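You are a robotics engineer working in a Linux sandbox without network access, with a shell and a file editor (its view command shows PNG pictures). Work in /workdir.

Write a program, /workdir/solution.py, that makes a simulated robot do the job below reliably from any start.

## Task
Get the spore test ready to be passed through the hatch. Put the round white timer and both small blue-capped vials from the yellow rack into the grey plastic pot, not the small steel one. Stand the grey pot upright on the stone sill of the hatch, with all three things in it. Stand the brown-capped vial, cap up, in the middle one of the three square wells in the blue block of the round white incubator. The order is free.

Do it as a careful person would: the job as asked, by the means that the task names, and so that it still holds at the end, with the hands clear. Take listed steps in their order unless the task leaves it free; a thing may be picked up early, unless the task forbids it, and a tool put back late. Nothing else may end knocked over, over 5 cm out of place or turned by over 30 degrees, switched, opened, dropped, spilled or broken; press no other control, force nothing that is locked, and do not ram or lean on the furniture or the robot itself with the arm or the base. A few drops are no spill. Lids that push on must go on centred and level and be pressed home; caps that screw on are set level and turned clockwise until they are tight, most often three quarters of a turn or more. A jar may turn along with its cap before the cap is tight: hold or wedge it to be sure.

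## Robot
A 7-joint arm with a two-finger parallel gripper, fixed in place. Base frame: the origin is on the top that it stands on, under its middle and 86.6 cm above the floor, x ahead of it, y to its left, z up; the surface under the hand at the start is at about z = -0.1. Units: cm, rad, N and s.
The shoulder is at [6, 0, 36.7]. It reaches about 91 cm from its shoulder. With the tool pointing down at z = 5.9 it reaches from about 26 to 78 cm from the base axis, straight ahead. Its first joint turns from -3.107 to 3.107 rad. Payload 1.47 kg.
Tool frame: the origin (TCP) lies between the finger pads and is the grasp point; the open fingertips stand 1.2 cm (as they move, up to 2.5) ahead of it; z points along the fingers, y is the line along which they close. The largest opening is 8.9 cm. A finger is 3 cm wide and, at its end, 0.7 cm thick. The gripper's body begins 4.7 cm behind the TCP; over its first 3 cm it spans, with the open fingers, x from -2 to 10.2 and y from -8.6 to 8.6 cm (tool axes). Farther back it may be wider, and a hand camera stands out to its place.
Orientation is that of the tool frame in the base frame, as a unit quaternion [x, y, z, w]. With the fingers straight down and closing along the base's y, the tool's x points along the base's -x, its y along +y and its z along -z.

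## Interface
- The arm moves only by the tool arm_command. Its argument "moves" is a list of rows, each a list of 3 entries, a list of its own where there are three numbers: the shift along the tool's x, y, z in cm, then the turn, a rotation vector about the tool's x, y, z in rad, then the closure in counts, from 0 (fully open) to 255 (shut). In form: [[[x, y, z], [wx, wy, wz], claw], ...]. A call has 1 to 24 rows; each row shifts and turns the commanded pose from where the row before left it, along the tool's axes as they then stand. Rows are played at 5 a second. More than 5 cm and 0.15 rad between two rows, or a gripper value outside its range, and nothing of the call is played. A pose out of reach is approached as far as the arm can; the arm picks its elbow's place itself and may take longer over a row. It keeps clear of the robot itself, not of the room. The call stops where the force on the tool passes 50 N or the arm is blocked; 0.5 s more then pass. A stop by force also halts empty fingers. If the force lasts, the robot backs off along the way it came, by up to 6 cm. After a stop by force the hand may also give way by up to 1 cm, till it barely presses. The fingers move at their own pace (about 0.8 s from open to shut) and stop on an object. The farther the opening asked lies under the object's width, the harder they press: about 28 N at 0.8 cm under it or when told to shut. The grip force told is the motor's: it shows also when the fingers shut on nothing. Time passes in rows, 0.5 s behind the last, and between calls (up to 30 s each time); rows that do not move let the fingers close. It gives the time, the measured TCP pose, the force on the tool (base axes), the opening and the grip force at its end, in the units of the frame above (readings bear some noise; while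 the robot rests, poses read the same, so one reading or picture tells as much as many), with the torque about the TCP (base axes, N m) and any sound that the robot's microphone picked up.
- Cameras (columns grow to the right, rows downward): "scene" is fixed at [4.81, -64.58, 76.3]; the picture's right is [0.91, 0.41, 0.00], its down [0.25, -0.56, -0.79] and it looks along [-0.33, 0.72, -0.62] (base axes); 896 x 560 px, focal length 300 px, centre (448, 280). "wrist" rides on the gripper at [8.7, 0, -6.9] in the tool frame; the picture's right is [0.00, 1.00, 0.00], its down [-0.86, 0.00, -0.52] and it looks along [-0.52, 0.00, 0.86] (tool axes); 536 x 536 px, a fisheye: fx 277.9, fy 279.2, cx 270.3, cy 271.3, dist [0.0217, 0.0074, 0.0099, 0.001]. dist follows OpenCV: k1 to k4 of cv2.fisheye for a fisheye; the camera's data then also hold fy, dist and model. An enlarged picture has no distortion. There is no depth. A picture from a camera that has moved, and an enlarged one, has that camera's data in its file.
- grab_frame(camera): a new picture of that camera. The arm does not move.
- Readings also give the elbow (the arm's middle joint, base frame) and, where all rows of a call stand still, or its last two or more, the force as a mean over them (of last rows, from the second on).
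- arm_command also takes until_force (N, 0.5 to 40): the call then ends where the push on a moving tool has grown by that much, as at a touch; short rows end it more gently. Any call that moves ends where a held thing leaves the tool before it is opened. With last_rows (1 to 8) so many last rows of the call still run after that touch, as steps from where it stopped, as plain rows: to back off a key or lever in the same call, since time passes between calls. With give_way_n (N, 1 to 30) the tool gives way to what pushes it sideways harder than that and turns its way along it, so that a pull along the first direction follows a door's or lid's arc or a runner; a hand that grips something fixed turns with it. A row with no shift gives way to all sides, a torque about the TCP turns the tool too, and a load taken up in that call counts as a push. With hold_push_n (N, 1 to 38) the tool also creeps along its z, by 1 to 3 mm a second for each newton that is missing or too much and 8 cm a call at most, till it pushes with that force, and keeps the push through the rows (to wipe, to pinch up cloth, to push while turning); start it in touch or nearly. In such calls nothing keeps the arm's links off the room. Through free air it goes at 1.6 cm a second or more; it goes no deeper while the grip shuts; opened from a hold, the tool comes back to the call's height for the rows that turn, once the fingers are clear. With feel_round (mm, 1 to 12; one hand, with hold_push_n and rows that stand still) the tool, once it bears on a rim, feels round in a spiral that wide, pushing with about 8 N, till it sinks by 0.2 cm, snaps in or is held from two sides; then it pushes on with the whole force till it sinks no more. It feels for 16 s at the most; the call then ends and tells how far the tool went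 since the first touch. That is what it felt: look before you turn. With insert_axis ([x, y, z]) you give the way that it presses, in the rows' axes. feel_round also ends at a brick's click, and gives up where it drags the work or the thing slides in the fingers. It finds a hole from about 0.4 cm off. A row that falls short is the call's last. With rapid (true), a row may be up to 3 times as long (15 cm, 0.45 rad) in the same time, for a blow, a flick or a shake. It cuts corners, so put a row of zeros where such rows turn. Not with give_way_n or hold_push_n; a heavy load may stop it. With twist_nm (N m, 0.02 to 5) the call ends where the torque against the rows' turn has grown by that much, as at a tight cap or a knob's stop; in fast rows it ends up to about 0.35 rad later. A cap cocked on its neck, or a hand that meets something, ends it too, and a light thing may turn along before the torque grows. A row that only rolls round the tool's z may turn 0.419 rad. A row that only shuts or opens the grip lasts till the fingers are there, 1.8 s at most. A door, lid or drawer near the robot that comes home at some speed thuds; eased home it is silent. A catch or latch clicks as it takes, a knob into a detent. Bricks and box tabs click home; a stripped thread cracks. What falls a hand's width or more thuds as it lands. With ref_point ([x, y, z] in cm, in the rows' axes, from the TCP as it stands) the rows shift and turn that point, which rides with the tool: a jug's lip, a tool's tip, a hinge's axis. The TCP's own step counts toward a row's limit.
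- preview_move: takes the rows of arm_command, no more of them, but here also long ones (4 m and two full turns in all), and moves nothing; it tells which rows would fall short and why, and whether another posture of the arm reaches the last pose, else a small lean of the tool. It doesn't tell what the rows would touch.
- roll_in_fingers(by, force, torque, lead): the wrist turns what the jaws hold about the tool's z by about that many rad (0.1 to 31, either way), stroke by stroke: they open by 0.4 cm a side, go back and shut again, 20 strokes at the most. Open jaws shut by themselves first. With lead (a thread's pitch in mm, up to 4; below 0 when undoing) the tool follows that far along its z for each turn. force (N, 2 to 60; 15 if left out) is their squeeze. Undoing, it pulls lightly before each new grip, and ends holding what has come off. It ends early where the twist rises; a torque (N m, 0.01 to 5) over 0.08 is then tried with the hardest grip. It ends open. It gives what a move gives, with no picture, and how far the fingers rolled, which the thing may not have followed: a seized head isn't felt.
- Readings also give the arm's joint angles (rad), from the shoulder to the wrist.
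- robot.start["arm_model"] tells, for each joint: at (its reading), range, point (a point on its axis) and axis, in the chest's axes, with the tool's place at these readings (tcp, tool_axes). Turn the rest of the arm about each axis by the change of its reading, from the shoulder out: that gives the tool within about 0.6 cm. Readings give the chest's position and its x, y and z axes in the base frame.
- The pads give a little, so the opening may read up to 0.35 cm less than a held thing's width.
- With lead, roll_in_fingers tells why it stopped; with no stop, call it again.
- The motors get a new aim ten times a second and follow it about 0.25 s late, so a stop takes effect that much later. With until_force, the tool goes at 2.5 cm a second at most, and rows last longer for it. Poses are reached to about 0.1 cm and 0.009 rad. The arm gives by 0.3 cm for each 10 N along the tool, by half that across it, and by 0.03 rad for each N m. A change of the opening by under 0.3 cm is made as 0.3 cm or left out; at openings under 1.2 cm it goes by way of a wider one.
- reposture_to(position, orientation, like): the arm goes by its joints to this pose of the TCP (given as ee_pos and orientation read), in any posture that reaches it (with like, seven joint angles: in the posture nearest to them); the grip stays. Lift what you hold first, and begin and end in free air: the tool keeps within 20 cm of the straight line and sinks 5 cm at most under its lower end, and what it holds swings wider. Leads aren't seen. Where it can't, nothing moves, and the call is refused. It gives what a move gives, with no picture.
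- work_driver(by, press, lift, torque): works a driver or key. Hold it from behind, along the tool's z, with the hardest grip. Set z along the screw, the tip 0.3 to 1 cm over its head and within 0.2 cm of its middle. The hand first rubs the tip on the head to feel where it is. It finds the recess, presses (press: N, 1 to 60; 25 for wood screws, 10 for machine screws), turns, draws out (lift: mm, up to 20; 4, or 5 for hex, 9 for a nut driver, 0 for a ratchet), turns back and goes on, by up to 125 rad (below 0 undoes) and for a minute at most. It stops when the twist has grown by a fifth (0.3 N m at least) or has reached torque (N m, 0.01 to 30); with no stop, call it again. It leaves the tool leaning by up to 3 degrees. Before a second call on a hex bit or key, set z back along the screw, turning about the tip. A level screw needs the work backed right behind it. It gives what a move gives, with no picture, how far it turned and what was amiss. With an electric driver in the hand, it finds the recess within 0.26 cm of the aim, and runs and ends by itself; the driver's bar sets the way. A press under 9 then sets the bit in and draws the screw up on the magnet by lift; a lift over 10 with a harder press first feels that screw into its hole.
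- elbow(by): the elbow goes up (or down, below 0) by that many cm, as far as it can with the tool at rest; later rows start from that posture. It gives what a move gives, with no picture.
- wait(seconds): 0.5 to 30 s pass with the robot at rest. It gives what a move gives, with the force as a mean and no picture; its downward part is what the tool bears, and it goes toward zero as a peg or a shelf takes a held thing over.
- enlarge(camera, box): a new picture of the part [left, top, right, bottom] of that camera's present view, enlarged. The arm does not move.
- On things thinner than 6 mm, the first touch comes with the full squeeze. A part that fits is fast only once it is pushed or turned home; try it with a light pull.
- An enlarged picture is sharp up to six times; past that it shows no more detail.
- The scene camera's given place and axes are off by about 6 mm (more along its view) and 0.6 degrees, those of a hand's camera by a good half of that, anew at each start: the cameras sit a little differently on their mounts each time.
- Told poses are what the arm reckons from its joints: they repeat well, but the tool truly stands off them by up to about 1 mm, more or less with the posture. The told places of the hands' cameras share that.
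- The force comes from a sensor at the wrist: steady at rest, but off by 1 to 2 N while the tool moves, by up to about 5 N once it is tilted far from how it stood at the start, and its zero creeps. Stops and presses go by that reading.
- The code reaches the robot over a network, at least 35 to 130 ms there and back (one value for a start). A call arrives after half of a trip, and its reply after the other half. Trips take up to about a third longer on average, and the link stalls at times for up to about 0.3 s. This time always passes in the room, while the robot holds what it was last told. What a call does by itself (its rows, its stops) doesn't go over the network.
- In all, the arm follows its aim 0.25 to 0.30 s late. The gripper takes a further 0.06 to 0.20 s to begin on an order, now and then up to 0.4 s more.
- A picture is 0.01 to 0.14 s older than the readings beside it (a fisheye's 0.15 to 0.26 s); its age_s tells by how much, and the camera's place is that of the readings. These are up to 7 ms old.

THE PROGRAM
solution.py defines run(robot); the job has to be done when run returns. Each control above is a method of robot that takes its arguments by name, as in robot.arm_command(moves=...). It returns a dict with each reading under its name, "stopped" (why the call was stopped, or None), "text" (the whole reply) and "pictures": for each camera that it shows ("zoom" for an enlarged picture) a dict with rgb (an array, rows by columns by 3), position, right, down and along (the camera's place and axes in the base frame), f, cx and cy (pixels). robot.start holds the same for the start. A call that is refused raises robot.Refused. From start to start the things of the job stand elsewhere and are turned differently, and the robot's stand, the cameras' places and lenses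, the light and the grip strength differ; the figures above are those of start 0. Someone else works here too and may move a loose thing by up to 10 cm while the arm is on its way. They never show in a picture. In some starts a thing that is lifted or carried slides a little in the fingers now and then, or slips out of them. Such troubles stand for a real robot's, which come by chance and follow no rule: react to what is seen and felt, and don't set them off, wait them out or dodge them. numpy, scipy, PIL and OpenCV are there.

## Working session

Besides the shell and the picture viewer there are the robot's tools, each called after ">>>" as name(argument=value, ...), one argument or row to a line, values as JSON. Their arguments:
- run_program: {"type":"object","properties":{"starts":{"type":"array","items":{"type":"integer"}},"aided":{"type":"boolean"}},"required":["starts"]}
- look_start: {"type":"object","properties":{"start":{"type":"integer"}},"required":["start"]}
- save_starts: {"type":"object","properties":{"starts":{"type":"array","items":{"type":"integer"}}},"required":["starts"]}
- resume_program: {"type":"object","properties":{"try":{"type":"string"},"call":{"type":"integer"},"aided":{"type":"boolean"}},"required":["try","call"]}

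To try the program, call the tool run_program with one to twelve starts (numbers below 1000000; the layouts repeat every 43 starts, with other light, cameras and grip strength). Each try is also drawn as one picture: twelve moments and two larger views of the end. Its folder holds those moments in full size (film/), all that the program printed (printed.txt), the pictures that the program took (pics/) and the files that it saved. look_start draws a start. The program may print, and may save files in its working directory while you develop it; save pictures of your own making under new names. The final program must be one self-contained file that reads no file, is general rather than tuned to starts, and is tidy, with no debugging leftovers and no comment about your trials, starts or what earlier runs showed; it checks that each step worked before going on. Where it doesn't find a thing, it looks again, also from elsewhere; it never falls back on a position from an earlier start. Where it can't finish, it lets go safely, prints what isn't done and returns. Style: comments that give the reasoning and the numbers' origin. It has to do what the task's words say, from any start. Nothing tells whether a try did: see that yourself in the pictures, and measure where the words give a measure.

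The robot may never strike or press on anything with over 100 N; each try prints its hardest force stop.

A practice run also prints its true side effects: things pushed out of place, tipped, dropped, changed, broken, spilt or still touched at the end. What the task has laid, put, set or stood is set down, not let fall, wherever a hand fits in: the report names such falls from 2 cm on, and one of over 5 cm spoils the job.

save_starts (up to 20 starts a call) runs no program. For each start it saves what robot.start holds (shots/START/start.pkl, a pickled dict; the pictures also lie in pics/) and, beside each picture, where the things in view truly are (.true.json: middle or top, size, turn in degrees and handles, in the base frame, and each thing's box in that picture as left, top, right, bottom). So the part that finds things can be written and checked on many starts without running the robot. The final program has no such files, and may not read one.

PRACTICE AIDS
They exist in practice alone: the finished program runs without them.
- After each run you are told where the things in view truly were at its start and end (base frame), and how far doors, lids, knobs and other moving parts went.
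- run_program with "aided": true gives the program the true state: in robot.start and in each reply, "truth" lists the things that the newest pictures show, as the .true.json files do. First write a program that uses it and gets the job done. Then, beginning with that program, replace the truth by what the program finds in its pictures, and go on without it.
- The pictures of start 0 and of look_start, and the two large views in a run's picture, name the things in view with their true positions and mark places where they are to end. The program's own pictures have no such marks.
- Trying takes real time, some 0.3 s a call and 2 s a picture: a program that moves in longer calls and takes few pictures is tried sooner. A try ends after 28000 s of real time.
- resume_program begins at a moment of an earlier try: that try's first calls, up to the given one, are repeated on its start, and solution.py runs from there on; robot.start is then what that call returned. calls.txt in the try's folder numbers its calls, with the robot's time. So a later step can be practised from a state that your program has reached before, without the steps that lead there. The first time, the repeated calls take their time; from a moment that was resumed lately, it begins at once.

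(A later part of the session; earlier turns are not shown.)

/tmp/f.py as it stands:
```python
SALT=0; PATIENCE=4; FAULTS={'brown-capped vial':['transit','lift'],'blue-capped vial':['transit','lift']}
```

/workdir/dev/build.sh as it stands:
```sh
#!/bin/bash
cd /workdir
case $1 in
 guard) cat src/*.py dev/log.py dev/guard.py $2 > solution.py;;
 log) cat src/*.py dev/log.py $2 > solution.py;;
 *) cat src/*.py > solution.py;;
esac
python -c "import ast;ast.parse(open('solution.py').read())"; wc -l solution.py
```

```bash
cd /workdir && cat src/50_job.py
```

```text
# ---------------------------------------------------------------------------- what is where

# Where the first pictures are taken from: distance from the shoulder toward the rack, height, and
# the hand's facing and tilt.  The rack stands on the open counter, so there is room above it even
# before the walls are known, and the turns between the pictures calibrate the camera.
OVERVIEW = ((36, 25, 0.0, 0.1), (36, 26, -2.2, 0.7), (56, 18, -0.3, 0.7),
            (56, 26, 1.7, 1.1), (32, 26, 1.3, 1.0), (40, 26, 2.7, 0.7))
WANTED = {Block: 1, Pot: 1, Timer: 1, BrownVial: 1, BlueVial: 2}


class Scene:
    """What the robot has seen of the room, and the looks by which it learns more."""

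    def __init__(self, robot):
        self.robot, self.hand = robot, Hand(robot)
        self.eyes = Eyes(robot, self.hand)
        self.bearing = self.hatch = self.rack = None
        self.corridor = []                              # stands in for the room until that is found
        self.things = []
        self.doubted = []                               # places where a close look missed a thing
        self.held = self.grip = None
        self.riders = []                                # what lies in the held thing

    def all(self, kind):
        return [thing for thing in self.things if isinstance(thing, kind)]

    def one(self, kind):
        return next(iter(self.all(kind)), None)

    def missing(self):
        return [kind for kind, count in WANTED.items() if len(self.all(kind)) < count]

    def contents(self, thing):
        return [other for other in self.things
                if isinstance(thing, Pot) and other is not thing and thing.holds(other.middle)]

    def in_hand(self):
        place, axes = self.hand.measured()
        return self.held.placed(place + axes @ self.grip.foot, axes @ self.grip.axis)

    def obstacles(self, *without):
        gone = [*without, self.held, *self.riders]
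        return (STAND + (self.hatch.obstacles() if self.hatch else self.corridor)
                + [thing.distance for thing in [self.rack] + self.things if thing and thing not in gone])

    # ------------------------------------------------------------------------ taking pictures

    def go(self, place, axes):
        """Tells whether the hand could go there."""
        way = self.hand.best_way(place[None, None], axes[None], np.zeros(1), self.obstacles(), WIDE_OPEN)
        return bool(way) and self.hand.travel(way, self.obstacles())

    def hover(self, reach, height, facing, tilt):
        return self.go(self.hand.arm.shoulder * [1, 1, 0] + reach * heading(self.bearing) + height * UP,
                       tool_axes(self.bearing + facing, tilt))

    def overview(self, twist=0.0):
        views = []
        for reach, height, facing, tilt in OVERVIEW:
            if self.hover(reach, height, facing + twist, tilt):
                self.hand.grip(WIDE_OPEN)
                views.append(self.eyes.snap())
        return views

    def viewpoints(self, point, slant, distance):
        """Poses of the tool whose camera has `point` well within its picture and clear of the
        fingers: places, axes, the lines of sight, and what speaks against each."""
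        compass = np.arange(12) * np.pi / 6
        slants = np.repeat([slant, 0.6 * slant], len(compass))[:, None]
        sights = np.sin(slants) * heading(np.tile(compass, 2)) - np.cos(slants) * UP
        rays = point - sights[:, None] * np.arange(2, 9)[:, None]
        cost = 2 * (slant - slants[:, 0]) + (tightness(rays, 0, 1, self.obstacles()) < 0)
        tools = np.array([tool_axes(facing, tilt) for facing in compass for tilt in (0, 0.3, 0.6, 0.9, 1.2)])
        x, y, z = np.moveaxis(sights @ tools, -1, 0)
        off_middle = np.hypot((np.arctan2(-x, z) - 0.22) / 0.3, y / 0.55)
        tool, sight = np.nonzero(off_middle < 1)
        tools, sights, cost = tools[tool], sights[sight], cost[sight] + 0.2 * off_middle[tool, sight]
        # It backs off along the line of sight until the fingertips are above all things.
        places = point - distance * sights - tools @ CAMERA
        places += sights * np.maximum(ABOVE_ALL + 3 - places[:, 2:], 0) / sights[:, 2:]
        free = tightness(places[:, None], 0, 12, STAND) == 1    # nearer, the arm folds onto itself
        return places[free], tools[free], sights[free], cost[free]

    def look_at(self, point, size, slant, distance, count):
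        """Pictures of `point` from `count` sides, about `slant` off the vertical; enlarged to
        `size` cm unless that is None."""
        hand, views = self.hand, []
        places, axes, sights, cost = self.viewpoints(point, slant, distance)
        for _ in range(count + 2):
            way = len(views) < count and hand.best_way(places[:, None], axes, cost, self.obstacles(), hand.opening)
            if not way:
                break
            if hand.travel(way, self.obstacles()):
                views.append(self.eyes.look(point, size))
            apart = np.arccos(np.clip(sights @ sights[way.index], -1, 1))
            cost = cost + np.maximum(3 * (1.6 * slant - apart), apart - 1.6 * slant)     # best a third round
        return views

    # ------------------------------------------------------------------------ finding

    def get_bearings(self):
        """The rack lies along the counter.  Until the room is found, the arm keeps above all
        things, and strays no farther from that line than it already is or the overview needs."""
        hand = self.hand
        rack = find_rack([View(picture) for picture in self.robot.start["pictures"].values()], 0)
        for _ in range(3):
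            if not rack:                                # a quarter turn on the spot shows more
                hand.slide(hand.place, turn(np.pi / 2 * UP) @ hand.axes, until_force=10)
                rack = find_rack([self.eyes.snap()], 0)
        if not rack:
            raise Trouble("the yellow rack doesn't show")
        self.bearing = azimuth(rack.middle - hand.arm.shoulder)
        centres, radii, wanted = hand.arm.balls(hand.posture[None], hand_balls(hand.opening))
        self.corridor = [floor(ABOVE_ALL)]
        for side in heading(rack.yaw + np.array([0.5, -0.5]) * np.pi):
            limit = max((centres @ side + radii + wanted).max(), rack.middle @ side + 31)
            self.corridor.append(lambda p, side=side, limit=limit: limit - p @ side)

    def find_room(self, views):
        found = calibrate(views)
        if found:
            self.eyes.fix, counter = found
            self.hatch = find_hatch(views, counter, self.bearing)
        return self.hatch

    def note(self, thing):
        """Takes a newly found thing in place of the one of its kind that was known."""
        if thing:
            self.things = [other for other in self.things if type(other) is not type(thing)] + [thing]

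    def find_things(self, views):
        packed = Counter(type(thing) for thing in self.contents(self.one(Pot)))
        self.rack, self.things = find_rack(views, self.hatch.corner[2]) or self.rack, []
        self.note(find_block(views, self.hatch, self.obstacles()))
        self.note(find_standing(Pot, views, self.hatch, self.obstacles()))
        self.note(find_timer(views, self.hatch, self.obstacles()))
        self.note(find_standing(SteelPot, views, self.hatch, self.obstacles()))
        # The wells and the pot only show what is in them from close above.
        for thing in self.all((Block, Pot)):
            close = self.look_at(thing.middle, thing.close_up, slant=0.3, distance=19, count=2)
            seen = find_near(thing, close, self.obstacles(thing), 0.3)
            if close and not seen:
                self.doubt(thing)
            self.note(seen)
            views = views + close
        # Only views from all round tell a timer that stands from one that has fallen over.
        for timer in set(self.all(Timer)) - set(self.contents(self.one(Pot))):
            views = views + self.look_at(timer.middle, None, slant=0.62, distance=24, count=3)
        self.note(find_timer(views, self.hatch, self.obstacles(self.one(Timer))))
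        for kind in BrownVial, BlueVial:
            self.find_vials(kind, views, packed[kind])

    def find_vials(self, kind, views, packed):
        """Blue vials in the pot need no closer look, and of the `packed` ones some may lie hidden
        on its floor.  Still, a vial that plainly shows outside the pot goes before them."""
        pot = kind is BlueVial and self.one(Pot)
        spots, inside = [], []
        for look in kind.skins:
            found = find_spots(views, look, self.hatch, self.obstacles())
            spots += [(votes, spot) for votes, spot in found if not (pot and pot.holds(spot))]
            inside += [kind(np.r_[spot[:2], pot.at(POT_FLOOR)[2]])
                       for _, spot in found if pot and pot.holds(spot)][len(inside):]
        if pot:
            inside += [kind(pot.at(POT_FLOOR + CAP_RADIUS), heading(k)) for k in range(len(inside), packed)]
        looks = 0
        for votes, spot in sorted(spots, key=lambda spot: -spot[0]):
            if (len(self.all(kind)) + len(inside) * (votes < 2) < WANTED[kind] and looks < WANTED[kind] + 2
                    and all(vial.distance(spot) > 0.9 for vial in self.all(Vial))):
                looks += 1
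                self.things += filter(None, [self.inspect(kind, spot)])
        self.things += inside[:WANTED[kind] - len(self.all(kind))]

    def inspect(self, kind, spot):
        """A vial is small and may lean or lie, so it gets a close look from three sides."""
        views = self.look_at(spot - 0.5 * UP, 12, slant=0.62, distance=21, count=3)
        return fit_vial(kind, views, spot, self.hatch, self.obstacles())

    def survey(self):
        """Finds everything afresh.  What doesn't show is looked for along the counter and the sill."""
        if self.bearing is None:
            self.get_bearings()
        views = self.overview()
        if not (self.hatch or self.find_room(views) or self.find_room(views + self.overview(0.5))):
            raise Trouble("the counter and the hatch don't show")
        self.find_things(views)
        if self.missing():
            for y, x in itertools.product((-48, -20, 6), range(-70, 50, 22)):
                views += self.look_at(self.hatch.outward([x, y, 4]), None, slant=0.25, distance=28, count=1)
            self.find_things(views)

    def doubt(self, thing):
        """A thing that a close look misses has been moved.  But if it was missed here before and
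        then found here again, it is the close look that errs, as it may in the hand's shadow."""
        if all(np.linalg.norm(thing.middle - place) > 0.6 for place in self.doubted):
            self.doubted.append(thing.middle)
            raise Trouble(f"the {thing.name} isn't where it was")

    def confirm(self, thing, within=0.9):
        """Makes sure from where the hand is that `thing` still stands in its place, and mends
        that place by what little it is off."""
        view = self.eyes.look(thing.middle, thing.close_up, [self.in_hand().rings()] if self.held else [])
        seen = find_near(thing, [view], self.obstacles(thing))
        if seen is None or np.linalg.norm(seen.middle - thing.middle) > within:
            self.doubt(thing)
            seen = thing
        shift = (seen.middle - thing.middle) * [1, 1, 0]
        for part in [thing] + self.contents(thing):
            part.foot = part.foot + shift
        return shift


# ---------------------------------------------------------------------------- the job

Goal = namedtuple("Goal", "foot cost axis", defaults=(0, UP))
PATIENCE = 6                                            # tries for each thing


class Job(Scene):
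    def __init__(self, robot):
        super().__init__(robot)
        self.shunned = []                               # grasps that failed: (place, closing line)
        self.taken_with = None                          # the tool's axes as it took the held thing

    # ------------------------------------------------------------------------ choosing a grip

    def way_to_take(self, thing, grip, goal=None):
        """To the thing where it is, or where it would be if it were put on `goal`."""
        there = thing.placed(goal.foot, goal.axis) if goal else thing
        places, axes = there.tool_poses(grip)
        cost = 2.0 * there.lies * np.abs(axes[:, 2, 1])     # both fingers are to reach as low
        for place, line in self.shunned:
            cost += 0.4 * (np.linalg.norm(places - place, axis=1) < 4) * (np.abs(axes[:, :, 1] @ line) > 0.85)
        return self.hand.best_way(np.stack([places + axes @ grip.way, places], 1), axes, cost,
                                  self.obstacles(thing, *self.contents(thing) * bool(goal)), grip.jaws.wide)

    def way_to_put(self, thing, grip, goals, drop):
        """Straight down by `drop` onto one of the goals, and away again with open fingers."""
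        if not goals:
            return None
        poses = [thing.placed(goal.foot, goal.axis).tool_poses(grip) for goal in goals]
        places, axes = (np.concatenate(part) for part in zip(*poses))
        cost = np.repeat([goal.cost for goal in goals], len(places) // len(goals))
        return self.hand.best_way(np.stack([places + drop * UP, places, places + axes @ grip.way], 1), axes,
                                  cost, self.obstacles(thing, *self.contents(thing)), grip.jaws.release)

    def choose_grip(self, thing, goals, drop):
        """The grip that leaves most room both where the thing is and where it is to go, and the
        way to it; None if there is none."""
        best, best_merit = None, -np.inf
        for grip in thing.grips():
            if 2 - grip.cost < best_merit + 0.25:       # it couldn't be much better
                continue
            take = self.way_to_take(thing, grip)
            put = take and self.way_to_put(thing, grip, goals, drop)
            if put and take.merit + put.merit - grip.cost > best_merit:
                best, best_merit = (grip, take), take.merit + put.merit - grip.cost
        return best

    # ------------------------------------------------------------------------ taking and putting

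    def holding(self):
        return bool(self.held) and self.grip.jaws.least < self.hand.opening < self.grip.jaws.most

    def hold(self, thing, grip):
        """Notes how `thing` sits in the fingers, or with None that they are empty."""
        self.held, self.grip, self.riders, self.taken_with = thing, grip, self.contents(thing), self.hand.axes
        self.hand.load, self.hand.level = NO_LOAD, None
        if thing:
            points = thing.placed(grip.foot, grip.axis).rings(count=12)
            self.hand.load = np.column_stack([points, np.zeros(len(points)), np.full(len(points), 1.8)])
            self.hand.level = grip.axis if isinstance(thing, Pot) and not thing.lies else None

    def let_go(self, opening):
        hand, way = self.hand, self.grip.way
        hand.grip(opening)
        self.hold(None, None)
        hand.slide(hand.place + hand.axes @ way, speed=4)

    def approach(self, way):
        if not self.hand.travel(way, self.obstacles()):
            raise Trouble("there is no free way for the arm")

    def take(self, thing, grip, way):
        hand = self.hand
        hand.grip(grip.jaws.wide)
        self.approach(way)
        above, place = way.stops + self.confirm(thing)
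        hand.slide(above)
        blocked = hand.slide(place, speed=1.2 if thing.lies else 2.5, until_force=5)
        if blocked and thing.lies and hand.place[2] < place[2] + 2 * SLACK:     # they met what it lies on
            place = hand.place + 0.15 * UP
            blocked = hand.slide(place)
        if not blocked:
            self.confirm(thing, within=1.5)
            hand.grip(grip.jaws.shut)
        self.hold(thing, grip)
        if blocked or not self.holding():
            self.shunned.append((place, way.axes[:, 1]))
            self.let_go(grip.jaws.wide)
            raise Trouble(f"the fingers {'met something beside' if blocked else 'missed'} the {thing.name}")
        # A vial leaves its hole along its own axis; what stands under the edge of the robot's
        # plate comes out from under it.
        up = UP if thing.lies else thing.axis
        if tightness(thing.rings() + 3 * up, 0, 1, STAND) < 0.7:
            up = unit(up + 1.2 * heading(azimuth(thing.foot)))
        stopped = hand.slide(place + 0.6 * UP, speed=3) or hand.slide(hand.place + 6 * up, speed=5)
        if stopped or not self.holding():
            raise Trouble(f"lifting the {thing.name} failed ({stopped or 'it slipped'})")

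    def lower(self, place, snug):
        """Down until the held thing touches; tells whether that was at about the height of `place`.
        A stop comes 0.3 s late, so the hand creeps wherever it may touch."""
        hand = self.hand
        touched = (hand.slide(place + 1.0 * UP, speed=0.6 if snug else 1.5, until_force=4)
                   or hand.slide(place - 1.2 * UP, speed=0.6, until_force=4))
        if not self.holding():
            raise Trouble(f"the {self.held.name} slipped out of the fingers")
        # It touches early by as much as it has slid in the fingers; on a rim, by 2.4 cm or more.
        return bool(touched) and hand.place[2] < place[2] + 2

    def put(self, goals, drop, onto=None):
        """Sets the held thing down on one of the goals, which belong to the thing `onto`."""
        hand, thing = self.hand, self.held
        way = self.way_to_put(thing, self.grip, goals, drop)
        if not way:
            raise Trouble(f"there is no room to put the {thing.name}")
        self.approach(way)
        above, place, _ = way.stops + (self.confirm(onto) if onto else 0)
        # The pads centre a thing across, but along their width it may sit askew: so if it lands on
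        # a rim, that is the direction in which to try again.
        for off in np.outer((0, 0.4, -0.4, 0.8, -0.8), unit(np.cross(way.axes[:, 1], UP))):
            hand.slide(above + off)
            if self.lower(place + off, snug=isinstance(onto, Block)):
                break
            hand.slide(above + off, speed=4)
        else:
            raise Trouble(f"the {thing.name} didn't come to rest where it should")

        foot, spin = place + off + way.axes @ self.grip.foot, hand.axes @ self.taken_with.T
        for rider in self.riders:
            rider.foot, rider.axis = foot + spin @ (rider.foot - thing.foot), spin @ rider.axis
        thing.foot, thing.axis = foot, way.axes @ self.grip.axis
        self.let_go(self.grip.jaws.release)

    def move(self, thing, goals, drop=3.0, onto=None):
        """Tells whether any grip had room at both ends."""
        choice = self.choose_grip(thing, goals, drop)
        if choice:
            self.take(thing, *choice)
            self.put(goals, drop, onto)
            self.confirm(thing, within=2.5)
        return bool(choice)

    def stand_up(self, thing):
        """Stands a fallen thing on a bare place, and tells whether it could.  If it lies against
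        something or too far off for that, it is laid on such a place first."""
        if self.is_bare(thing.middle[None], thing)[0] and self.move(thing, self.free_spots(thing)):
            return True
        return self.move(thing, self.free_spots(thing, lying=True)) and self.move(thing, self.free_spots(thing))

    def carry(self, thing, goals, drop=3.0, onto=None):
        """What stands too awkwardly for one grip goes by way of a bare place."""
        if thing.lies and not self.stand_up(thing):
            raise Trouble(f"no grip on the fallen {thing.name} has room")
        if not (self.move(thing, goals, drop, onto)
                or self.move(thing, self.free_spots(thing)) and self.move(thing, goals, drop, onto)):
            raise Trouble(f"no grip on the {thing.name} has room")

    def is_bare(self, spots, thing):
        """Whether the counter under each spot has room for the thing and the fingers round it."""
        size = max(thing.profile[:, 1].max(), thing.profile[-1, 0] / 2) + 2.5
        rings = Thing(self.hatch.corner[2] * UP).rings([(0.2, share * size) for share in (0.3, 0.65, 1)])
        others = self.obstacles(thing, *self.contents(thing))
        return tightness(spots[:, None] * [1, 1, 0] + rings, 0, 1, others) > 0

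    def free_spots(self, thing, lying=False):
        """Bare places on the counter near the thing, well in from the edges and in easy reach, from
        which the hand can take it again."""
        spots = self.hatch.outward(level_grid((-24, 12 - COUNTER_DEPTH), (30, -10), 2, 0).reshape(-1, 3))
        spots = spots[self.is_bare(spots, thing)]
        reach = np.linalg.norm((spots - self.hand.arm.shoulder)[:, :2], axis=1)
        cost = 0.01 * np.linalg.norm((spots - thing.foot)[:, :2], axis=1) + 0.03 * np.maximum(np.abs(reach - 42) - 10, 0)
        axis = heading(azimuth(thing.axis)) if lying else UP
        if lying:
            spots = spots + thing.profile[:, 1].max() * UP - thing.profile[-1, 0] / 2 * axis
        goals, grip = [], next(thing.placed(thing.foot, axis).grips())
        for k in np.argsort(cost)[:150:5]:
            way = self.way_to_take(thing, grip, Goal(spots[k], 0, axis))
            if way:
                goals.append(Goal(spots[k], cost[k] + 0.3 * (1 - way.merit), axis))
        return goals

    def set_aside(self, thing):
        self.carry(thing, self.free_spots(thing))

    def free_hand(self):
        """What the hand still holds goes back where it stood, or else to a bare place; it comes
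        down from above all things, as one of them may have been moved."""
        hand, thing = self.hand, self.held
        for goals in [Goal(thing.foot)] * (not thing.lies), self.free_spots(thing, thing.lies):
            if self.holding():
                with contextlib.suppress(Trouble):
                    self.put(goals, 8.0)
        if self.holding():                              # as a last resort, right where it is
            hand.slide(hand.place - 40 * UP, speed=1.5, until_force=4)
        if self.held:
            self.let_go(self.grip.jaws.release)

    # ------------------------------------------------------------------------ the steps

    def incubate(self, vial):
        block = self.one(Block)
        self.carry(vial, [Goal(block.foot)], BLOCK_TOP - WELL_FLOOR + 2, block)

    def pack(self, thing):
        # The timer goes to one side of the pot's floor.  That leaves a sickle for the vials, the
        # first of which keeps off its widest place, so that the second finds room as well.
        pot, timer = self.one(Pot), self.one(Timer)
        inside = self.contents(pot)
        radii = (1.2,) if thing is timer else (3.2, 3.45, 3.7)
        goals = []
        for radius, angle in itertools.product(radii, np.arange(36) * np.pi / 18):
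            foot = pot.at(POT_FLOOR) + radius * heading(angle)
            gap = min([other.distance(thing.placed(foot).rings()).min() for other in inside], default=1)
            cost = max(0.7 - gap, 0)
            if inside == [timer]:
                cost += 2 * abs(abs(wrap(angle - azimuth(pot.foot - timer.foot))) - 0.35)
            goals.append(Goal(foot, cost))
        if inside:
            goals = sorted(goals, key=lambda goal: goal.cost)[:30]
        self.carry(thing, goals, POT_HEIGHT + 2, pot)

    def shelve(self, pot):
        # Near the jamb the sill is in easy reach; the pot goes well in from its edge.
        goals = [Goal(self.hatch.outward([x, 12, SILL_HEIGHT]), 0.01 * abs(x + 20)) for x in (-14, -20, -26, -32)]
        self.carry(pot, goals, 2.0)

    def loose(self):
        """What belongs in the pot and isn't in it."""
        things = self.all(Timer) + sorted(self.all(BlueVial), key=lambda vial: vial.lies)
        return [thing for thing in things if thing not in self.contents(self.one(Pot))]

    def unincubated(self):
        return [vial for vial in self.all(BrownVial) if not any(block.holds(vial) for block in self.all(Block))]

    def open_steps(self, given_up):
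        """What is left to do, in order, as (step, thing)."""
        steps = [(self.incubate, vial) for vial in self.unincubated() if self.one(Block)]
        for pot in self.all(Pot):
            loose = [thing for thing in self.loose() if type(thing) not in given_up]
            if loose and self.hatch.inward(pot.foot)[2] > 1:    # under the sash the hand has no room
                steps.append((self.set_aside, pot))
            steps += [(self.pack, thing) for thing in loose]
            if loose or not self.hatch.bears(pot):
                steps.append((self.shelve, pot))
        return [(step, thing) for step, thing in steps if type(thing) not in given_up]

    def report(self):
        for kind in self.missing():
            print(f"Not done: the {kind.name} wasn't found.")
        for vial in self.unincubated():
            print(f"Not done: the {vial.name} doesn't stand in the middle well.")
        for thing in self.loose():
            print(f"Not done: the {thing.name} isn't in the grey pot.")
        for pot in self.all(Pot):
            if not self.hatch.bears(pot):
                print(f"Not done: the {pot.name} doesn't stand on the sill.")

    def work(self):
        """Looks, does what is left, and looks again, until a look finds nothing left to do."""
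        tries, blind = Counter(), 0
        while blind < PATIENCE:
            try:
                blind += 1
                self.survey()
                blind = 0
                steps = self.open_steps([kind for kind in tries if tries[kind] >= PATIENCE * WANTED[kind]])
                if not steps:
                    break
                for step, thing in steps:
                    tries[type(thing)] += 1
                    step(thing)
            except Trouble as trouble:
                print(f"Looking again: {trouble}.")
                if self.held:
                    self.free_hand()
        with contextlib.suppress(Trouble):
            if self.hatch:
                self.hover(*OVERVIEW[0])
        self.report()


def run(robot):
    Job(robot).work()
```

```bash
cd /workdir && dev/build.sh log "/tmp/f.py dev/inject.py" && cat src/00_head.py src/15_things.py
```

```text
1814 solution.py
"""Get the spore test ready for the hatch.

All lengths are in cm and all angles in rad, in the robot's base frame.
"""
import contextlib
import itertools
from collections import Counter, namedtuple

import cv2
import numpy as np
from scipy.ndimage import gaussian_filter1d
from scipy.optimize import least_squares
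from scipy.sparse.csgraph import dijkstra
from scipy.spatial.transform import Rotation

UP = np.array([0.0, 0.0, 1.0])

# Sizes of the things, triangulated from enlarged pictures.  Heights count from the foot.
POT_RIM, POT_FOOT, POT_HEIGHT = 6.15, 4.88, 6.02        # outer radii, and the height
POT_WALL, POT_FLOOR = 0.45, 0.35                        # thicknesses, as the fingers feel them
POT_SLOPE = (POT_RIM - POT_FOOT) / POT_HEIGHT
TIMER_RADIUS, TIMER_BASE, TIMER_HEIGHT = 3.1, 3.5, 6.15  # the white dial begins where the base ends
VIAL_LENGTH, CAP_LENGTH, CAP_RADIUS, TUBE_RADIUS = 5.6, 1.6, 0.6, 0.5
RACK_LENGTH, RACK_WIDTH, RACK_BAR, RACK_TOP, RACK_FLOOR = 26.0, 6.4, 2.7, 3.0, 0.6
BLOCK_LENGTH, BLOCK_WIDTH, BLOCK_TOP, WELL_FLOOR = 7.65, 2.48, 7.0, 4.0
WELL_SIDE, WELL_PITCH = 1.48, 2.6
INCUBATOR_RADIUS = 6.2

# The hatch: heights above the counter, depths from the sill's front edge.
SILL_HEIGHT, SILL_DEPTH, SPLASHBACK, COUNTER_DEPTH = 7.8, 20.3, 2.0, 62.0
HATCH_WIDTH, SASH_HEIGHT, END_WALL = 84.0, 53.5, 52.0
WALL_END = (4.4, -0.7)                                  # where the wall's foot ends, from the jamb

# Heights found by eye are good to about this much.  What things rest on counts as that much lower,
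# or fingers that reach for a fallen vial would never seem to have room.
SLACK = 0.2
# Nothing on the counter is taller than a vial in its well, and the counter lies within 1 cm of z = 0.
ABOVE_ALL = WELL_FLOOR + VIAL_LENGTH + 1.0


class Trouble(Exception):
    """A step didn't work out; the job looks again and takes it up anew."""


def unit(v):
    return np.asarray(v, float) / np.linalg.norm(v, axis=-1, keepdims=True)


def heading(angle):
    """Level unit vector(s) at this azimuth."""
    angle = np.asarray(angle, float)
    return np.stack([np.cos(angle), np.sin(angle), np.zeros_like(angle)], -1)


def azimuth(v):
    return np.arctan2(v[..., 1], v[..., 0])


def wrap(angle):
    return (angle + np.pi) % (2 * np.pi) - np.pi


def turn(rotation_vector):
    return Rotation.from_rotvec(rotation_vector).as_matrix()


def frame(axis, side):
    """Right-handed axes with z along `axis` and y as near to `side` as can be."""
    x = unit(np.cross(side, axis))
    return np.column_stack([x, np.cross(axis, x), axis])


def tool_axes(facing, tilt):
    """Fingers down and the camera toward azimuth `facing`; `tilt` swings the fingertips that way."""
    return Rotation.from_euler("ZYX", [facing, -tilt, np.pi]).as_matrix()


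# ---------------------------------------------------------------------------- the things

# How a thing sits in the fingers: its foot and its axis in the tool's frame, the way by which the
# empty fingers leave it, their openings, and what speaks against it.  The openings are those to
# come with, to ask for, to let go with, and the least and most that they read while they hold it.
Grip = namedtuple("Grip", "foot axis way jaws cost")
Jaws = namedtuple("Jaws", "wide shut release least most")
BACK = np.array([0.0, 0.0, -1.0])


def tilted(tilt):
    """Where "up" is in the tool's frame when the tool is tilted by so much."""
    return np.array([np.sin(tilt), 0.0, -np.cos(tilt)])


class Thing:
    """A round thing, placed by the middle of its underside and the direction of its axis."""

    name = ""
    profile = np.zeros((0, 2))      # (height, radius) along its outside
    creases = ()                    # the corners of the profile that show as a line all round
    skins = {}                      # its telling looks, each with the rings (height, radius) that have it
    least = (0.42, 0.0)             # the least scores for outline and skin at which it counts as seen
    enough = 0.42                   # the outline's score that does without the skin, where it is expected
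    merit = 0.0                     # how well it fitted the pictures in which it was found
    close_up = None                 # the width of an enlarged picture of it, if it needs one

    def __init__(self, foot, axis=UP):
        self.foot, self.axis = np.array(foot, float), unit(axis)

    def placed(self, foot, axis=UP):
        return type(self)(foot, axis)

    def at(self, height):
        return self.foot + np.multiply.outer(height, self.axis)

    @property
    def middle(self):
        return self.at(self.profile[-1, 0] / 2)

    @property
    def lies(self):
        return self.axis[2] < 0.8

    @property
    def axes(self):
        return frame(self.axis, np.cross(UP, self.axis) + [0, 1e-6, 0])

    def polar(self, p):
        """How far points lie along the axis, and how far from it."""
        height = (p - self.foot) @ self.axis
        return height, np.linalg.norm(p - self.at(height), axis=-1)

    def rings(self, profile=None, count=16):
        round_it = heading(np.arange(count) * 2 * np.pi / count) @ self.axes.T
        return np.vstack([self.at(height) + radius * round_it
                          for height, radius in (self.profile if profile is None else profile)])

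    def skin_points(self, look, eye):
        return self.rings(self.skins[look], 8)

    def distance(self, p):
        height, out = self.polar(p)
        return corner_distance(np.stack([out - np.interp(height, *self.profile.T),
                                         np.maximum(-height, height - self.profile[-1, 0])], -1))

    def moved(self, shift, swing):
        """Turned about its middle by the rotation vector `swing`, and shifted."""
        swing = turn(swing)
        return self.placed(self.middle + shift + swing @ (self.foot - self.middle), swing @ self.axis)

    def outline(self, eye):
        """Evenly spaced points on the edges that show from `eye`, the direction in which the edge
        runs at each, and the spacing."""
        spacing = self.profile[:, 1].max() / 6
        corners = np.vstack([(0, 0), self.profile, (self.profile[-1, 0], 0)])
        local = (eye - self.foot) @ self.axes
        axes = self.axes @ turn(azimuth(local) * UP)
        # Each band between two corners faces the eye up to some angle on either side.
        rise, growth = np.diff(corners, axis=0).T + [[1e-9], [0]]
        flush = corners[:-1, 1] + growth / rise * (local[2] - corners[:-1, 0])
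        facing = np.arccos(np.clip(flush / (np.hypot(*local[:2]) + 1e-9), -1, 1))
        points, runs = [], []
        for k, (height, radius) in enumerate(self.profile):
            first = 0 if k in self.creases else facing[k:k + 2].min()
            arc = np.arange(first + spacing / radius / 2, facing[k:k + 2].max(), spacing / radius)
            points.append(radius * heading(np.r_[arc, -arc]) + height * UP)
            runs.append(heading(np.r_[arc, -arc] + np.pi / 2))
            if 0 < facing[k + 1] < np.pi:
                shares = np.arange(spacing / 2, rise[k + 1], spacing)[:, None] / rise[k + 1]
                for side in heading([facing[k + 1], -facing[k + 1]]):
                    run = growth[k + 1] * side + rise[k + 1] * UP
                    points.append(radius * side + height * UP + shares * run)
                    runs.append(unit(run) + 0 * shares)
        return self.foot + np.vstack(points) @ axes.T, np.vstack(runs) @ axes.T, spacing

    def tool_poses(self, grip, count=24):
        """The poses of the tool that hold it so: the grip may turn round the thing's axis."""
        spins = turn(np.outer(np.arange(count) * 2 * np.pi / count, UP))
        axes = self.axes @ spins @ frame(grip.axis, [0, 1, 0] if abs(grip.axis[1]) < 0.9 else [1, 0, 0]).T
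        return self.foot - axes @ grip.foot, axes


class Vial(Thing):
    profile = np.array([(0, TUBE_RADIUS), (VIAL_LENGTH - CAP_LENGTH, TUBE_RADIUS),
                        (VIAL_LENGTH - CAP_LENGTH, CAP_RADIUS), (VIAL_LENGTH, CAP_RADIUS)])
    creases, close_up, least, enough = (2, 3), 7, (0.33, 0.3), 0.55
    tilts, depth, release = (), 0, 0

    @classmethod
    def under(cls, cap, axis):
        return cls(cap - (VIAL_LENGTH - CAP_LENGTH / 2) * unit(axis), axis)

    @property
    def cap(self):
        return self.at(VIAL_LENGTH - CAP_LENGTH / 2)

    @staticmethod
    def jaws(width, wide, release):
        """Asking for 0.6 under the width squeezes the thin plastic with less than the full 28 N."""
        return Jaws(wide, width - 0.6, release, width - 0.3, width + 0.3)

    def grips(self):
        tip = fingertip(2 * CAP_RADIUS)
        if not self.lies:
            # The fingertips end `depth` under the top of the cap, near their lower corner.
            for rank, tilt in enumerate(self.tilts):
                foot = np.array([-1.1 * np.sin(tilt), 0, tip]) - (VIAL_LENGTH - self.depth) * tilted(tilt)
                yield Grip(foot, tilted(tilt), 6 * tilted(tilt), self.jaws(2 * CAP_RADIUS, 3.0, self.release), 0.03 * rank)
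            return
        # Aslant across the cap, a quarter turn stands the vial up with the hand still above it.
        # Across its purple end it can at least be lifted away from what its cap points at.
        for height, radius, tilts in ((VIAL_LENGTH - CAP_LENGTH / 2, CAP_RADIUS, (1.1, 1.3, -0.8, -1.4)),
                                      (1.0, TUBE_RADIUS, (1.7, -1.7, 2.3, -2.0))):
            for rank, tilt in enumerate(tilts):
                up = tilted(tilt - np.sign(tilt) * np.pi / 2)
                corner = np.array([-1.5 * np.sign(up[0]), 0, tip])      # 0.15 above the counter
                foot = corner + (radius - 0.15) * up - height * tilted(tilt)
                yield Grip(foot, tilted(tilt), 6 * BACK, self.jaws(2 * radius, 2.4, 2.6), 0.05 * rank)
        # By its two ends it can't be stood up, but it can be lifted from close beside a wall.
        for aside in (0, 1.1, -1.1):
            foot = np.array([aside, -VIAL_LENGTH / 2, fingertip(VIAL_LENGTH) - 0.05])
            yield Grip(foot, np.array([0, 1.0, 0]), 6 * BACK, self.jaws(VIAL_LENGTH, 6.8, 6.6), 0.1 * abs(aside) - 0.6)


class BlueVial(Vial):
    """Held high up and let go narrowly: beside the timer the pot is hardly wider than the fingers."""
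    name, colour = "blue-capped vial", "blue"
    # One has a label round its cap, so from the side it is known by its purple end.
    skins = {colour: [(VIAL_LENGTH - 0.1, 0.3)], "purple": [(0.6, 0.2), (1.6, 0.2)]}
    tilts, depth, release = (0.3, 0.0, 0.6, 0.9, -0.3), 1.15, 1.65


class BrownVial(Vial):
    """The incubator may stand so far off that only a tilted hand reaches it."""
    name, colour = "brown-capped vial", "brown"
    skins = {colour: [(VIAL_LENGTH - 0.3, 0.3)]}
    tilts, depth, release = (0.7, 0.85, 0.55, 1.0, 0.3), 1.5, 2.2


class Timer(Thing):
    name, skins = "timer", {"white": [(4.3, 1.2), (5.0, 2.0), (5.8, 1.2)]}
    profile = np.array([(0, 3.0), (TIMER_BASE, TIMER_RADIUS), (5.45, 3.02), (TIMER_HEIGHT, 1.8)])
    creases, least = (1,), (0.5, 0.45)

    def distance(self, p):
        """From a plain cylinder round it: the fingers don't count on room at its rounded top."""
        height, out = self.polar(p)
        return corner_distance(np.stack([out - TIMER_RADIUS, np.maximum(-height, height - TIMER_HEIGHT)], -1))

    def skin_points(self, look, eye):
        """Those that its grey base doesn't hide."""
        points = super().skin_points(look, eye)
        height, out = self.polar(points + unit(eye - points) * np.arange(1, 7)[:, None, None])
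        return points[~((height < TIMER_BASE) & (out < TIMER_RADIUS)).any(0)]

    def grips(self):
        tip, jaws = fingertip(2 * TIMER_RADIUS), Jaws(8.0, 0, 6.8, 5.6, 6.7)
        if not self.lies:
            # The pads reach down onto the base, so that they don't turn the dial.  The timer sits off
            # their middle: it can then stand at one side of the pot while they stay clear of that.
            for tilt, aside in [*itertools.product((0, 0.2, -0.2, -0.35), (0.7, -0.7)), (-0.7, 0.7), (0.7, -0.7)]:
                height = 2.0 + 1.5 * abs(np.sin(tilt)) + aside * np.sin(tilt)
                foot = np.array([aside, 0, tip]) - height * tilted(tilt)
                yield Grip(foot, tilted(tilt), 7.5 * tilted(tilt), jaws, 0.6 * abs(tilt))
            return
        # Like a vial: aslant across the base, for a quarter turn, or by its two ends.
        for tilt in (1.0, 0.7, -0.6, -2.2):
            yield Grip(np.array([0, 0, tip - 0.5]) - 1.9 * tilted(tilt), tilted(tilt), 8 * BACK, jaws, 0)
        yield Grip(np.array([0, -TIMER_HEIGHT / 2, tip - 1.0]), np.array([0, 1.0, 0]), 8 * BACK, jaws, 0.1)


class Pot(Thing):
    name = "grey pot"
    profile = np.array([(0, POT_FOOT), (POT_HEIGHT, POT_RIM)])
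    creases = (1,)

    def distance(self, p):
        """From its wall, thickened outward so that it can't slip between a finger's test points."""
        height, out = self.polar(p)
        out = out - np.interp(height, *self.profile.T) + POT_WALL
        return corner_distance(np.stack([np.maximum(-out, out - 1.5),
                                         np.maximum(-height, height - POT_HEIGHT)], -1))

    def outline(self, eye):
        """On the near side it is the rim's inner edge that stands out, against the dark inside."""
        points, runs, spacing = super().outline(eye)
        height, _ = self.polar(points)
        outward = unit(points - self.at(height))
        near = (height > POT_HEIGHT - 0.01) & (((eye - points) * (outward - POT_SLOPE * self.axis)).sum(1) > 0)
        return points - 0.25 * near[:, None] * outward, runs, spacing

    def holds(self, point):
        height, out = self.polar(point)
        return -2 < height < POT_HEIGHT + 0.5 and out < np.interp(height, *self.profile.T)

    def grips(self):
        # It is wider than the hand opens, so the fingers pinch its wall, 2.6 deep and along its slope.
        lean = np.arctan(POT_SLOPE)
        for tilt, side in itertools.product((0, 0.25, -0.25), (1, -1)):
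            skew = turn([0, -tilt, 0])
            axis = skew @ [0, -side * np.sin(lean), -np.cos(lean)]
            outward = skew @ [0, side * np.cos(lean), -np.sin(lean)]
            foot = -0.1 * UP - (POT_RIM - POT_WALL) * outward - POT_HEIGHT * axis
            yield Grip(foot, axis, 6 * BACK, Jaws(2.0, 0, 2.0, 0.1, 1.3), abs(tilt))


class SteelPot(Thing):
    name = "steel pot"
    profile = np.array([(0, 2.9), (4.35, 3.8)])
    creases = (1,)


class Rack:
    """`middle` is that of its top, `yaw` its direction."""

    def __init__(self, middle, yaw):
        self.middle, self.yaw = middle, yaw

    def distance(self, p):
        """From its narrow bar with the holes, or from its wide foot."""
        return np.minimum(*(box((-RACK_LENGTH / 2, -width / 2, -RACK_TOP), (RACK_LENGTH / 2, width / 2, top),
                                self.middle, self.yaw)(p)
                            for width, top in ((RACK_BAR, 0), (RACK_WIDTH, RACK_FLOOR - RACK_TOP - SLACK))))


class Block:
    """The incubator's blue block: `foot` is the floor of its middle well, `yaw` its direction."""

    name, skins, close_up, least, enough = "incubator", ["blue"], 12, (0.45, 0.6), 0.55

    def __init__(self, foot, yaw):
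        self.foot, self.yaw = foot, yaw

    @property
    def middle(self):
        return self.foot + (BLOCK_TOP - WELL_FLOOR) * UP

    def distance(self, p):
        return post(self.middle, INCUBATOR_RADIUS)(p)

    def holds(self, vial):
        # The well lets a vial lean by 13 degrees at most, which puts its cap 0.9 off the middle.
        off = vial.cap - vial.placed(self.foot).cap
        return np.linalg.norm(off[:2]) < 1.1 and abs(off[2]) < 0.9 and not vial.lies

    def skin_points(self, look, eye):
        spots = itertools.product(WELL_PITCH * np.arange(-1, 1.5, 0.5), (-1, 1), [0])
        return self.middle + np.array(list(spots)) @ turn(self.yaw * UP).T

    def moved(self, shift, swing):
        return Block(self.foot + shift, self.yaw + swing[2])

    def outline(self, eye):
        """The edges of its top and of the three wells, like Thing.outline."""
        spacing, points, runs = 0.2, [], []
        for middle, size in [(0, (BLOCK_LENGTH, BLOCK_WIDTH))] + [(k * WELL_PITCH, (WELL_SIDE,) * 2) for k in (-1, 0, 1)]:
            for k, side in itertools.product((0, 1), (-0.5, 0.5)):
                run, across = np.eye(3)[[k, 1 - k]]
                steps = np.linspace(spacing - size[k] / 2, size[k] / 2 - spacing, int(size[k] / spacing))[:, None]
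                points.append([middle, 0, 0] + side * size[1 - k] * across + steps * run)
                runs.append(run + 0 * steps)
        axes = turn(self.yaw * UP)
        return self.middle + np.vstack(points) @ axes.T, np.vstack(runs) @ axes.T, spacing
```

>>> run_program(
  starts=[6,11,14,18],
)

```text
start 6: the program ran to its end; ended at 899 s after 552 calls; force stops 0; side effects: none; picture: runs/025_start6/film.png
truly, at the start (base frame, cm): kitchen timer middle [12.4, -16.5, 1.1], turned -98.0 degrees; drip pot middle [34.9, -6.6, 2.4], turned 140.0 degrees; blue-capped control spore vial middle [38.4, -37.9, 2.8], turned -45.0 degrees; blue-capped processed spore vial middle [41.4, -40.8, 2.8], turned -45.0 degrees; hatch sill top [43.0, 27.9, 7.2], turned -45.0 degrees; brown-capped processed spore vial middle [35.4, -34.9, 2.8], turned -45.0 degrees; incubator middle well top [72.5, -49.0, 3.4], turned -45.0 degrees; vial rack middle [39.9, -39.3, 0.9], turned -45.0 degrees; gallipot middle [61.7, -27.2, 1.6], turned -45.0 degrees; dial middle [12.4, -16.5, 4.2], turned to 0.0 degrees (shut 0.0, open 355.0); hatch right bolt middle [63.0, -7.7, 56.6], slid to 0.0 (shut 0.0, open 4.0)
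truly, at the end (base frame, cm): kitchen timer middle [57.0, 12.6, 9.3], turned -65.0 degrees; drip pot middle [58.1, 11.7, 10.2], turned 97.0 degrees; blue-capped processed spore vial middle [58.9, 7.5, 10.4], turned -36.0 degrees; hatch sill top [43.0, 27.9, 7.2], turned -45.0 degrees; brown-capped processed spore vial middle [72.3, -49.0, 6.2], turned 173.0 degrees; incubator middle well top [72.5, -49.0, 3.4], turned -45.0 degrees; vial rack middle [39.9, -39.3, 0.9], turned -45.0 degrees; gallipot middle [61.7, -27.2, 1.6], turned -45.0 degrees
truly, parts that move: dial turns from 0 (shut) to 355 (open) degrees: 0 at the start, 0 to 0.6 on the way, 0.5 at the end; hatch right bolt slides from 0 (shut) to 40 (open) mm: 0 at the start, 0 to 0 on the way, 0 at the end; sealer jaw turns from 0 (shut) to 36 (open) degrees: 36 at the start, 36 to 36 on the way, 36 at the end
faults {'brown-capped vial': 'transit', 'blue-capped vial': 'transit'}
INJECT brown-capped vial transit! at [ 35.17 -34.64  13.37] call 94
Looking again: injected.
Looking again: the brown-capped vial isn't where it was.
INJECT blue-capped vial transit! at [ 41.13 -17.72  14.84] call 369
Looking again: injected.
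brown 1.24 dz6.93; brown 5.61 dz-0.12; brown 1.15 dz-0.04; brown 1.15 dz0.15; timer 6.17 dz0.36; blue- 1.24 dz7.93; blue- 1.24 dz0.16; blue- 1.24 dz0.54; grey  0.28 dz0.36; end t 899.1 calls 552 pics 128 cpu 120

start 11: the program ran to its end; ended at 950 s after 563 calls; force stops 0; side effects: none; picture: runs/025_start11/film.png
truly, at the start (base frame, cm): kitchen timer middle [23.9, -26.4, 0.8], turned -36.0 degrees; drip pot middle [33.7, -16.4, 2.1], turned 166.0 degrees; blue-capped control spore vial middle [37.0, -42.1, 2.5], turned -43.0 degrees; blue-capped processed spore vial middle [40.1, -44.9, 2.5], turned -43.0 degrees; hatch sill top [39.4, 23.8, 6.9], turned -43.0 degrees; brown-capped processed spore vial middle [34.0, -39.2, 2.5], turned -43.0 degrees; incubator middle well top [71.5, -52.1, 3.1], turned -43.0 degrees; dial middle [23.9, -26.4, 3.9], turned to 0.0 degrees (shut 0.0, open 355.0); gallipot middle [60.0, -30.6, 1.3], turned -43.0 degrees
truly, at the end (base frame, cm): kitchen timer middle [56.1, 8.7, 9.0], turned -87.0 degrees; drip pot middle [55.5, 7.6, 9.9], turned 84.0 degrees; hatch sill top [39.4, 23.8, 6.9], turned -43.0 degrees; brown-capped processed spore vial middle [71.3, -51.9, 5.9], turned -5.0 degrees; incubator middle well top [71.5, -52.1, 3.1], turned -43.0 degrees; vial rack middle [38.6, -43.5, 0.6], turned -43.0 degrees; gallipot middle [60.0, -30.6, 1.3], turned -43.0 degrees
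truly, parts that move: dial turns from 0 (shut) to 355 (open) degrees: 0 at the start, 0 to 0.1 on the way, 0.1 at the end
faults {'brown-capped vial': 'lift', 'blue-capped vial': 'transit'}
INJECT brown-capped vial lift at [ 33.41 -38.23  11.37] call 96
Looking again: lifting the brown-capped vial failed (injected).
   POSTURE off 143 [-0.6 -0.   0.6  0.  -0.  -0.   0. ]
Looking again: the fingers met something beside the brown-capped vial.
   POSTURE off 237 [-0.58  0.01  0.58 -0.   -0.01  0.    0.01]
   [reposture_to] call 338 t=598.3 the held thing left the tool; the commanded pose i [-0.4, 1.1, 0.3] []
Looking again: a move didn't get there (the held thing left the tool; the commanded pose is now the measured one).
dz5.38; dz1.30; brown 1.25 dz-0.03; timer 6.12 dz0.77; blue- 1.18 dz7.81; blue- 1.18 dz0.07; blue- 5.59 dz-0.09; blue- 1.18 dz0.43; blue- 1.18 dz0.57; grey  0.49 dz-0.06; end t 950.0 calls 563 pics 128 cpu 134

start 14: the program ran to its end; ended at 733 s after 451 calls; force stops 0; side effects: none; picture: runs/025_start14/film.png
truly, at the start (base frame, cm): kitchen timer middle [20.9, -5.3, 1.0], turned 163.0 degrees; drip pot middle [49.1, -7.1, 2.3], turned -130.0 degrees; blue-capped control spore vial middle [39.3, -35.4, 2.6], turned -39.0 degrees; blue-capped processed spore vial middle [42.6, -38.1, 2.6], turned -39.0 degrees; hatch sill top [37.8, 30.4, 7.0], turned -39.0 degrees; brown-capped processed spore vial middle [36.1, -32.8, 2.6], turned -39.0 degrees; incubator middle well top [74.3, -43.4, 3.2], turned -39.0 degrees; hatch right bolt middle [61.0, -3.1, 56.5], slid to 0.0 (shut 0.0, open 4.0); gallipot middle [61.6, -22.6, 1.5], turned -39.0 degrees; dial middle [20.9, -5.3, 4.0], turned to 0.0 degrees (shut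 0.0, open 355.0); vial rack middle [41.0, -36.7, 0.7], turned -39.0 degrees
truly, at the end (base frame, cm): kitchen timer middle [54.8, 16.9, 9.2], turned 124.0 degrees; drip pot middle [55.4, 15.8, 10.1], turned -120.0 degrees; blue-capped processed spore vial middle [56.5, 11.9, 10.2], turned -26.0 degrees; hatch sill top [37.8, 30.4, 7.0], turned -39.0 degrees; brown-capped processed spore vial middle [74.3, -43.5, 6.0], turned -10.0 degrees; incubator middle well top [74.3, -43.4, 3.2], turned -39.0 degrees; vial rack middle [41.0, -36.7, 0.7], turned -39.0 degrees; gallipot middle [61.6, -22.6, 1.5], turned -39.0 degrees
truly, parts that move: hatch right bolt slides from 0 (shut) to 40 (open) mm: 0 at the start, 0 to 0 on the way, 0 at the end; dial turns from 0 (shut) to 355 (open) degrees: 0 at the start, 0 to 0.1 on the way, 0 at the end
faults {'brown-capped vial': 'transit', 'blue-capped vial': 'transit'}
INJECT brown-capped vial transit! at [ 63.46 -40.67  16.38] call 96
Looking again: injected.
INJECT blue-capped vial transit! at [ 42.36 -26.8   15.99] call 240
Looking again: injected.
brown 1.25 dz10.21; brown 1.15 dz-0.05; timer 6.20 dz0.26; blue- 1.25 dz9.49; blue- 1.25 dz0.07; blue- 1.15 dz-0.13; blue- 1.15 dz0.56; grey  0.65 dz-0.11; end t 732.7 calls 451 pics 102 cpu 92

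start 18: the program ran to its end; ended at 731 s after 466 calls; force stops 0; side effects: none; picture: runs/025_start18/film.png
truly, at the start (base frame, cm): kitchen timer middle [23.6, 2.3, 1.6], turned -143.0 degrees; drip pot middle [26.7, 16.8, 2.9], turned 145.0 degrees; blue-capped control spore vial middle [55.2, -0.3, 3.3], turned 0.0 degrees; blue-capped processed spore vial middle [59.4, -0.3, 3.3], turned 0.0 degrees; hatch sill top [12.1, 49.5, 7.7], turned 0.0 degrees; brown-capped processed spore vial middle [51.0, -0.3, 3.3], turned 0.0 degrees; incubator middle well top [87.2, 15.9, 3.9], turned 0.0 degrees; dial middle [23.6, 2.3, 4.6], turned to 0.0 degrees (shut 0.0, open 355.0); gallipot middle [64.2, 23.8, 2.1], turned 0.0 degrees; vial rack middle [57.3, -0.3, 1.4], turned 0.0 degrees
truly, at the end (base frame, cm): drip pot middle [34.9, 49.0, 10.7], turned 97.0 degrees; blue-capped control spore vial middle [38.5, 46.7, 10.8], turned 7.0 degrees; hatch sill top [12.1, 49.5, 7.7], turned 0.0 degrees; brown-capped processed spore vial middle [87.2, 15.7, 6.7], turned -174.0 degrees; incubator middle well top [87.2, 15.9, 3.9], turned 0.0 degrees; vial rack middle [57.3, -0.3, 1.4], turned 0.0 degrees; gallipot middle [64.2, 23.8, 2.1], turned 0.0 degrees
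truly, parts that move: dial turns from 0 (shut) to 355 (open) degrees: 0 at the start, 0 to 0.1 on the way, 0.1 at the end; sealer jaw turns from 0 (shut) to 36 (open) degrees: 36 at the start, 36 to 36 on the way, 36 at the end
faults {'brown-capped vial': 'transit', 'blue-capped vial': 'lift'}
INJECT brown-capped vial transit! at [74.83  5.63 17.23] call 98
Looking again: injected.
INJECT blue-capped vial lift at [59.38 -0.24 11.  ] call 281
Looking again: lifting the blue-capped vial failed (injected).
brown 1.25 dz10.50; brown 0.91 dz-0.05; brown 1.17 dz-0.34; brown 1.25 dz-0.01; timer 6.16 dz0.23; dz3.75; blue- 1.25 dz-0.01; blue- 1.25 dz0.59; grey  0.29 dz-0.10; end t 731.1 calls 466 pics 105 cpu 90
```

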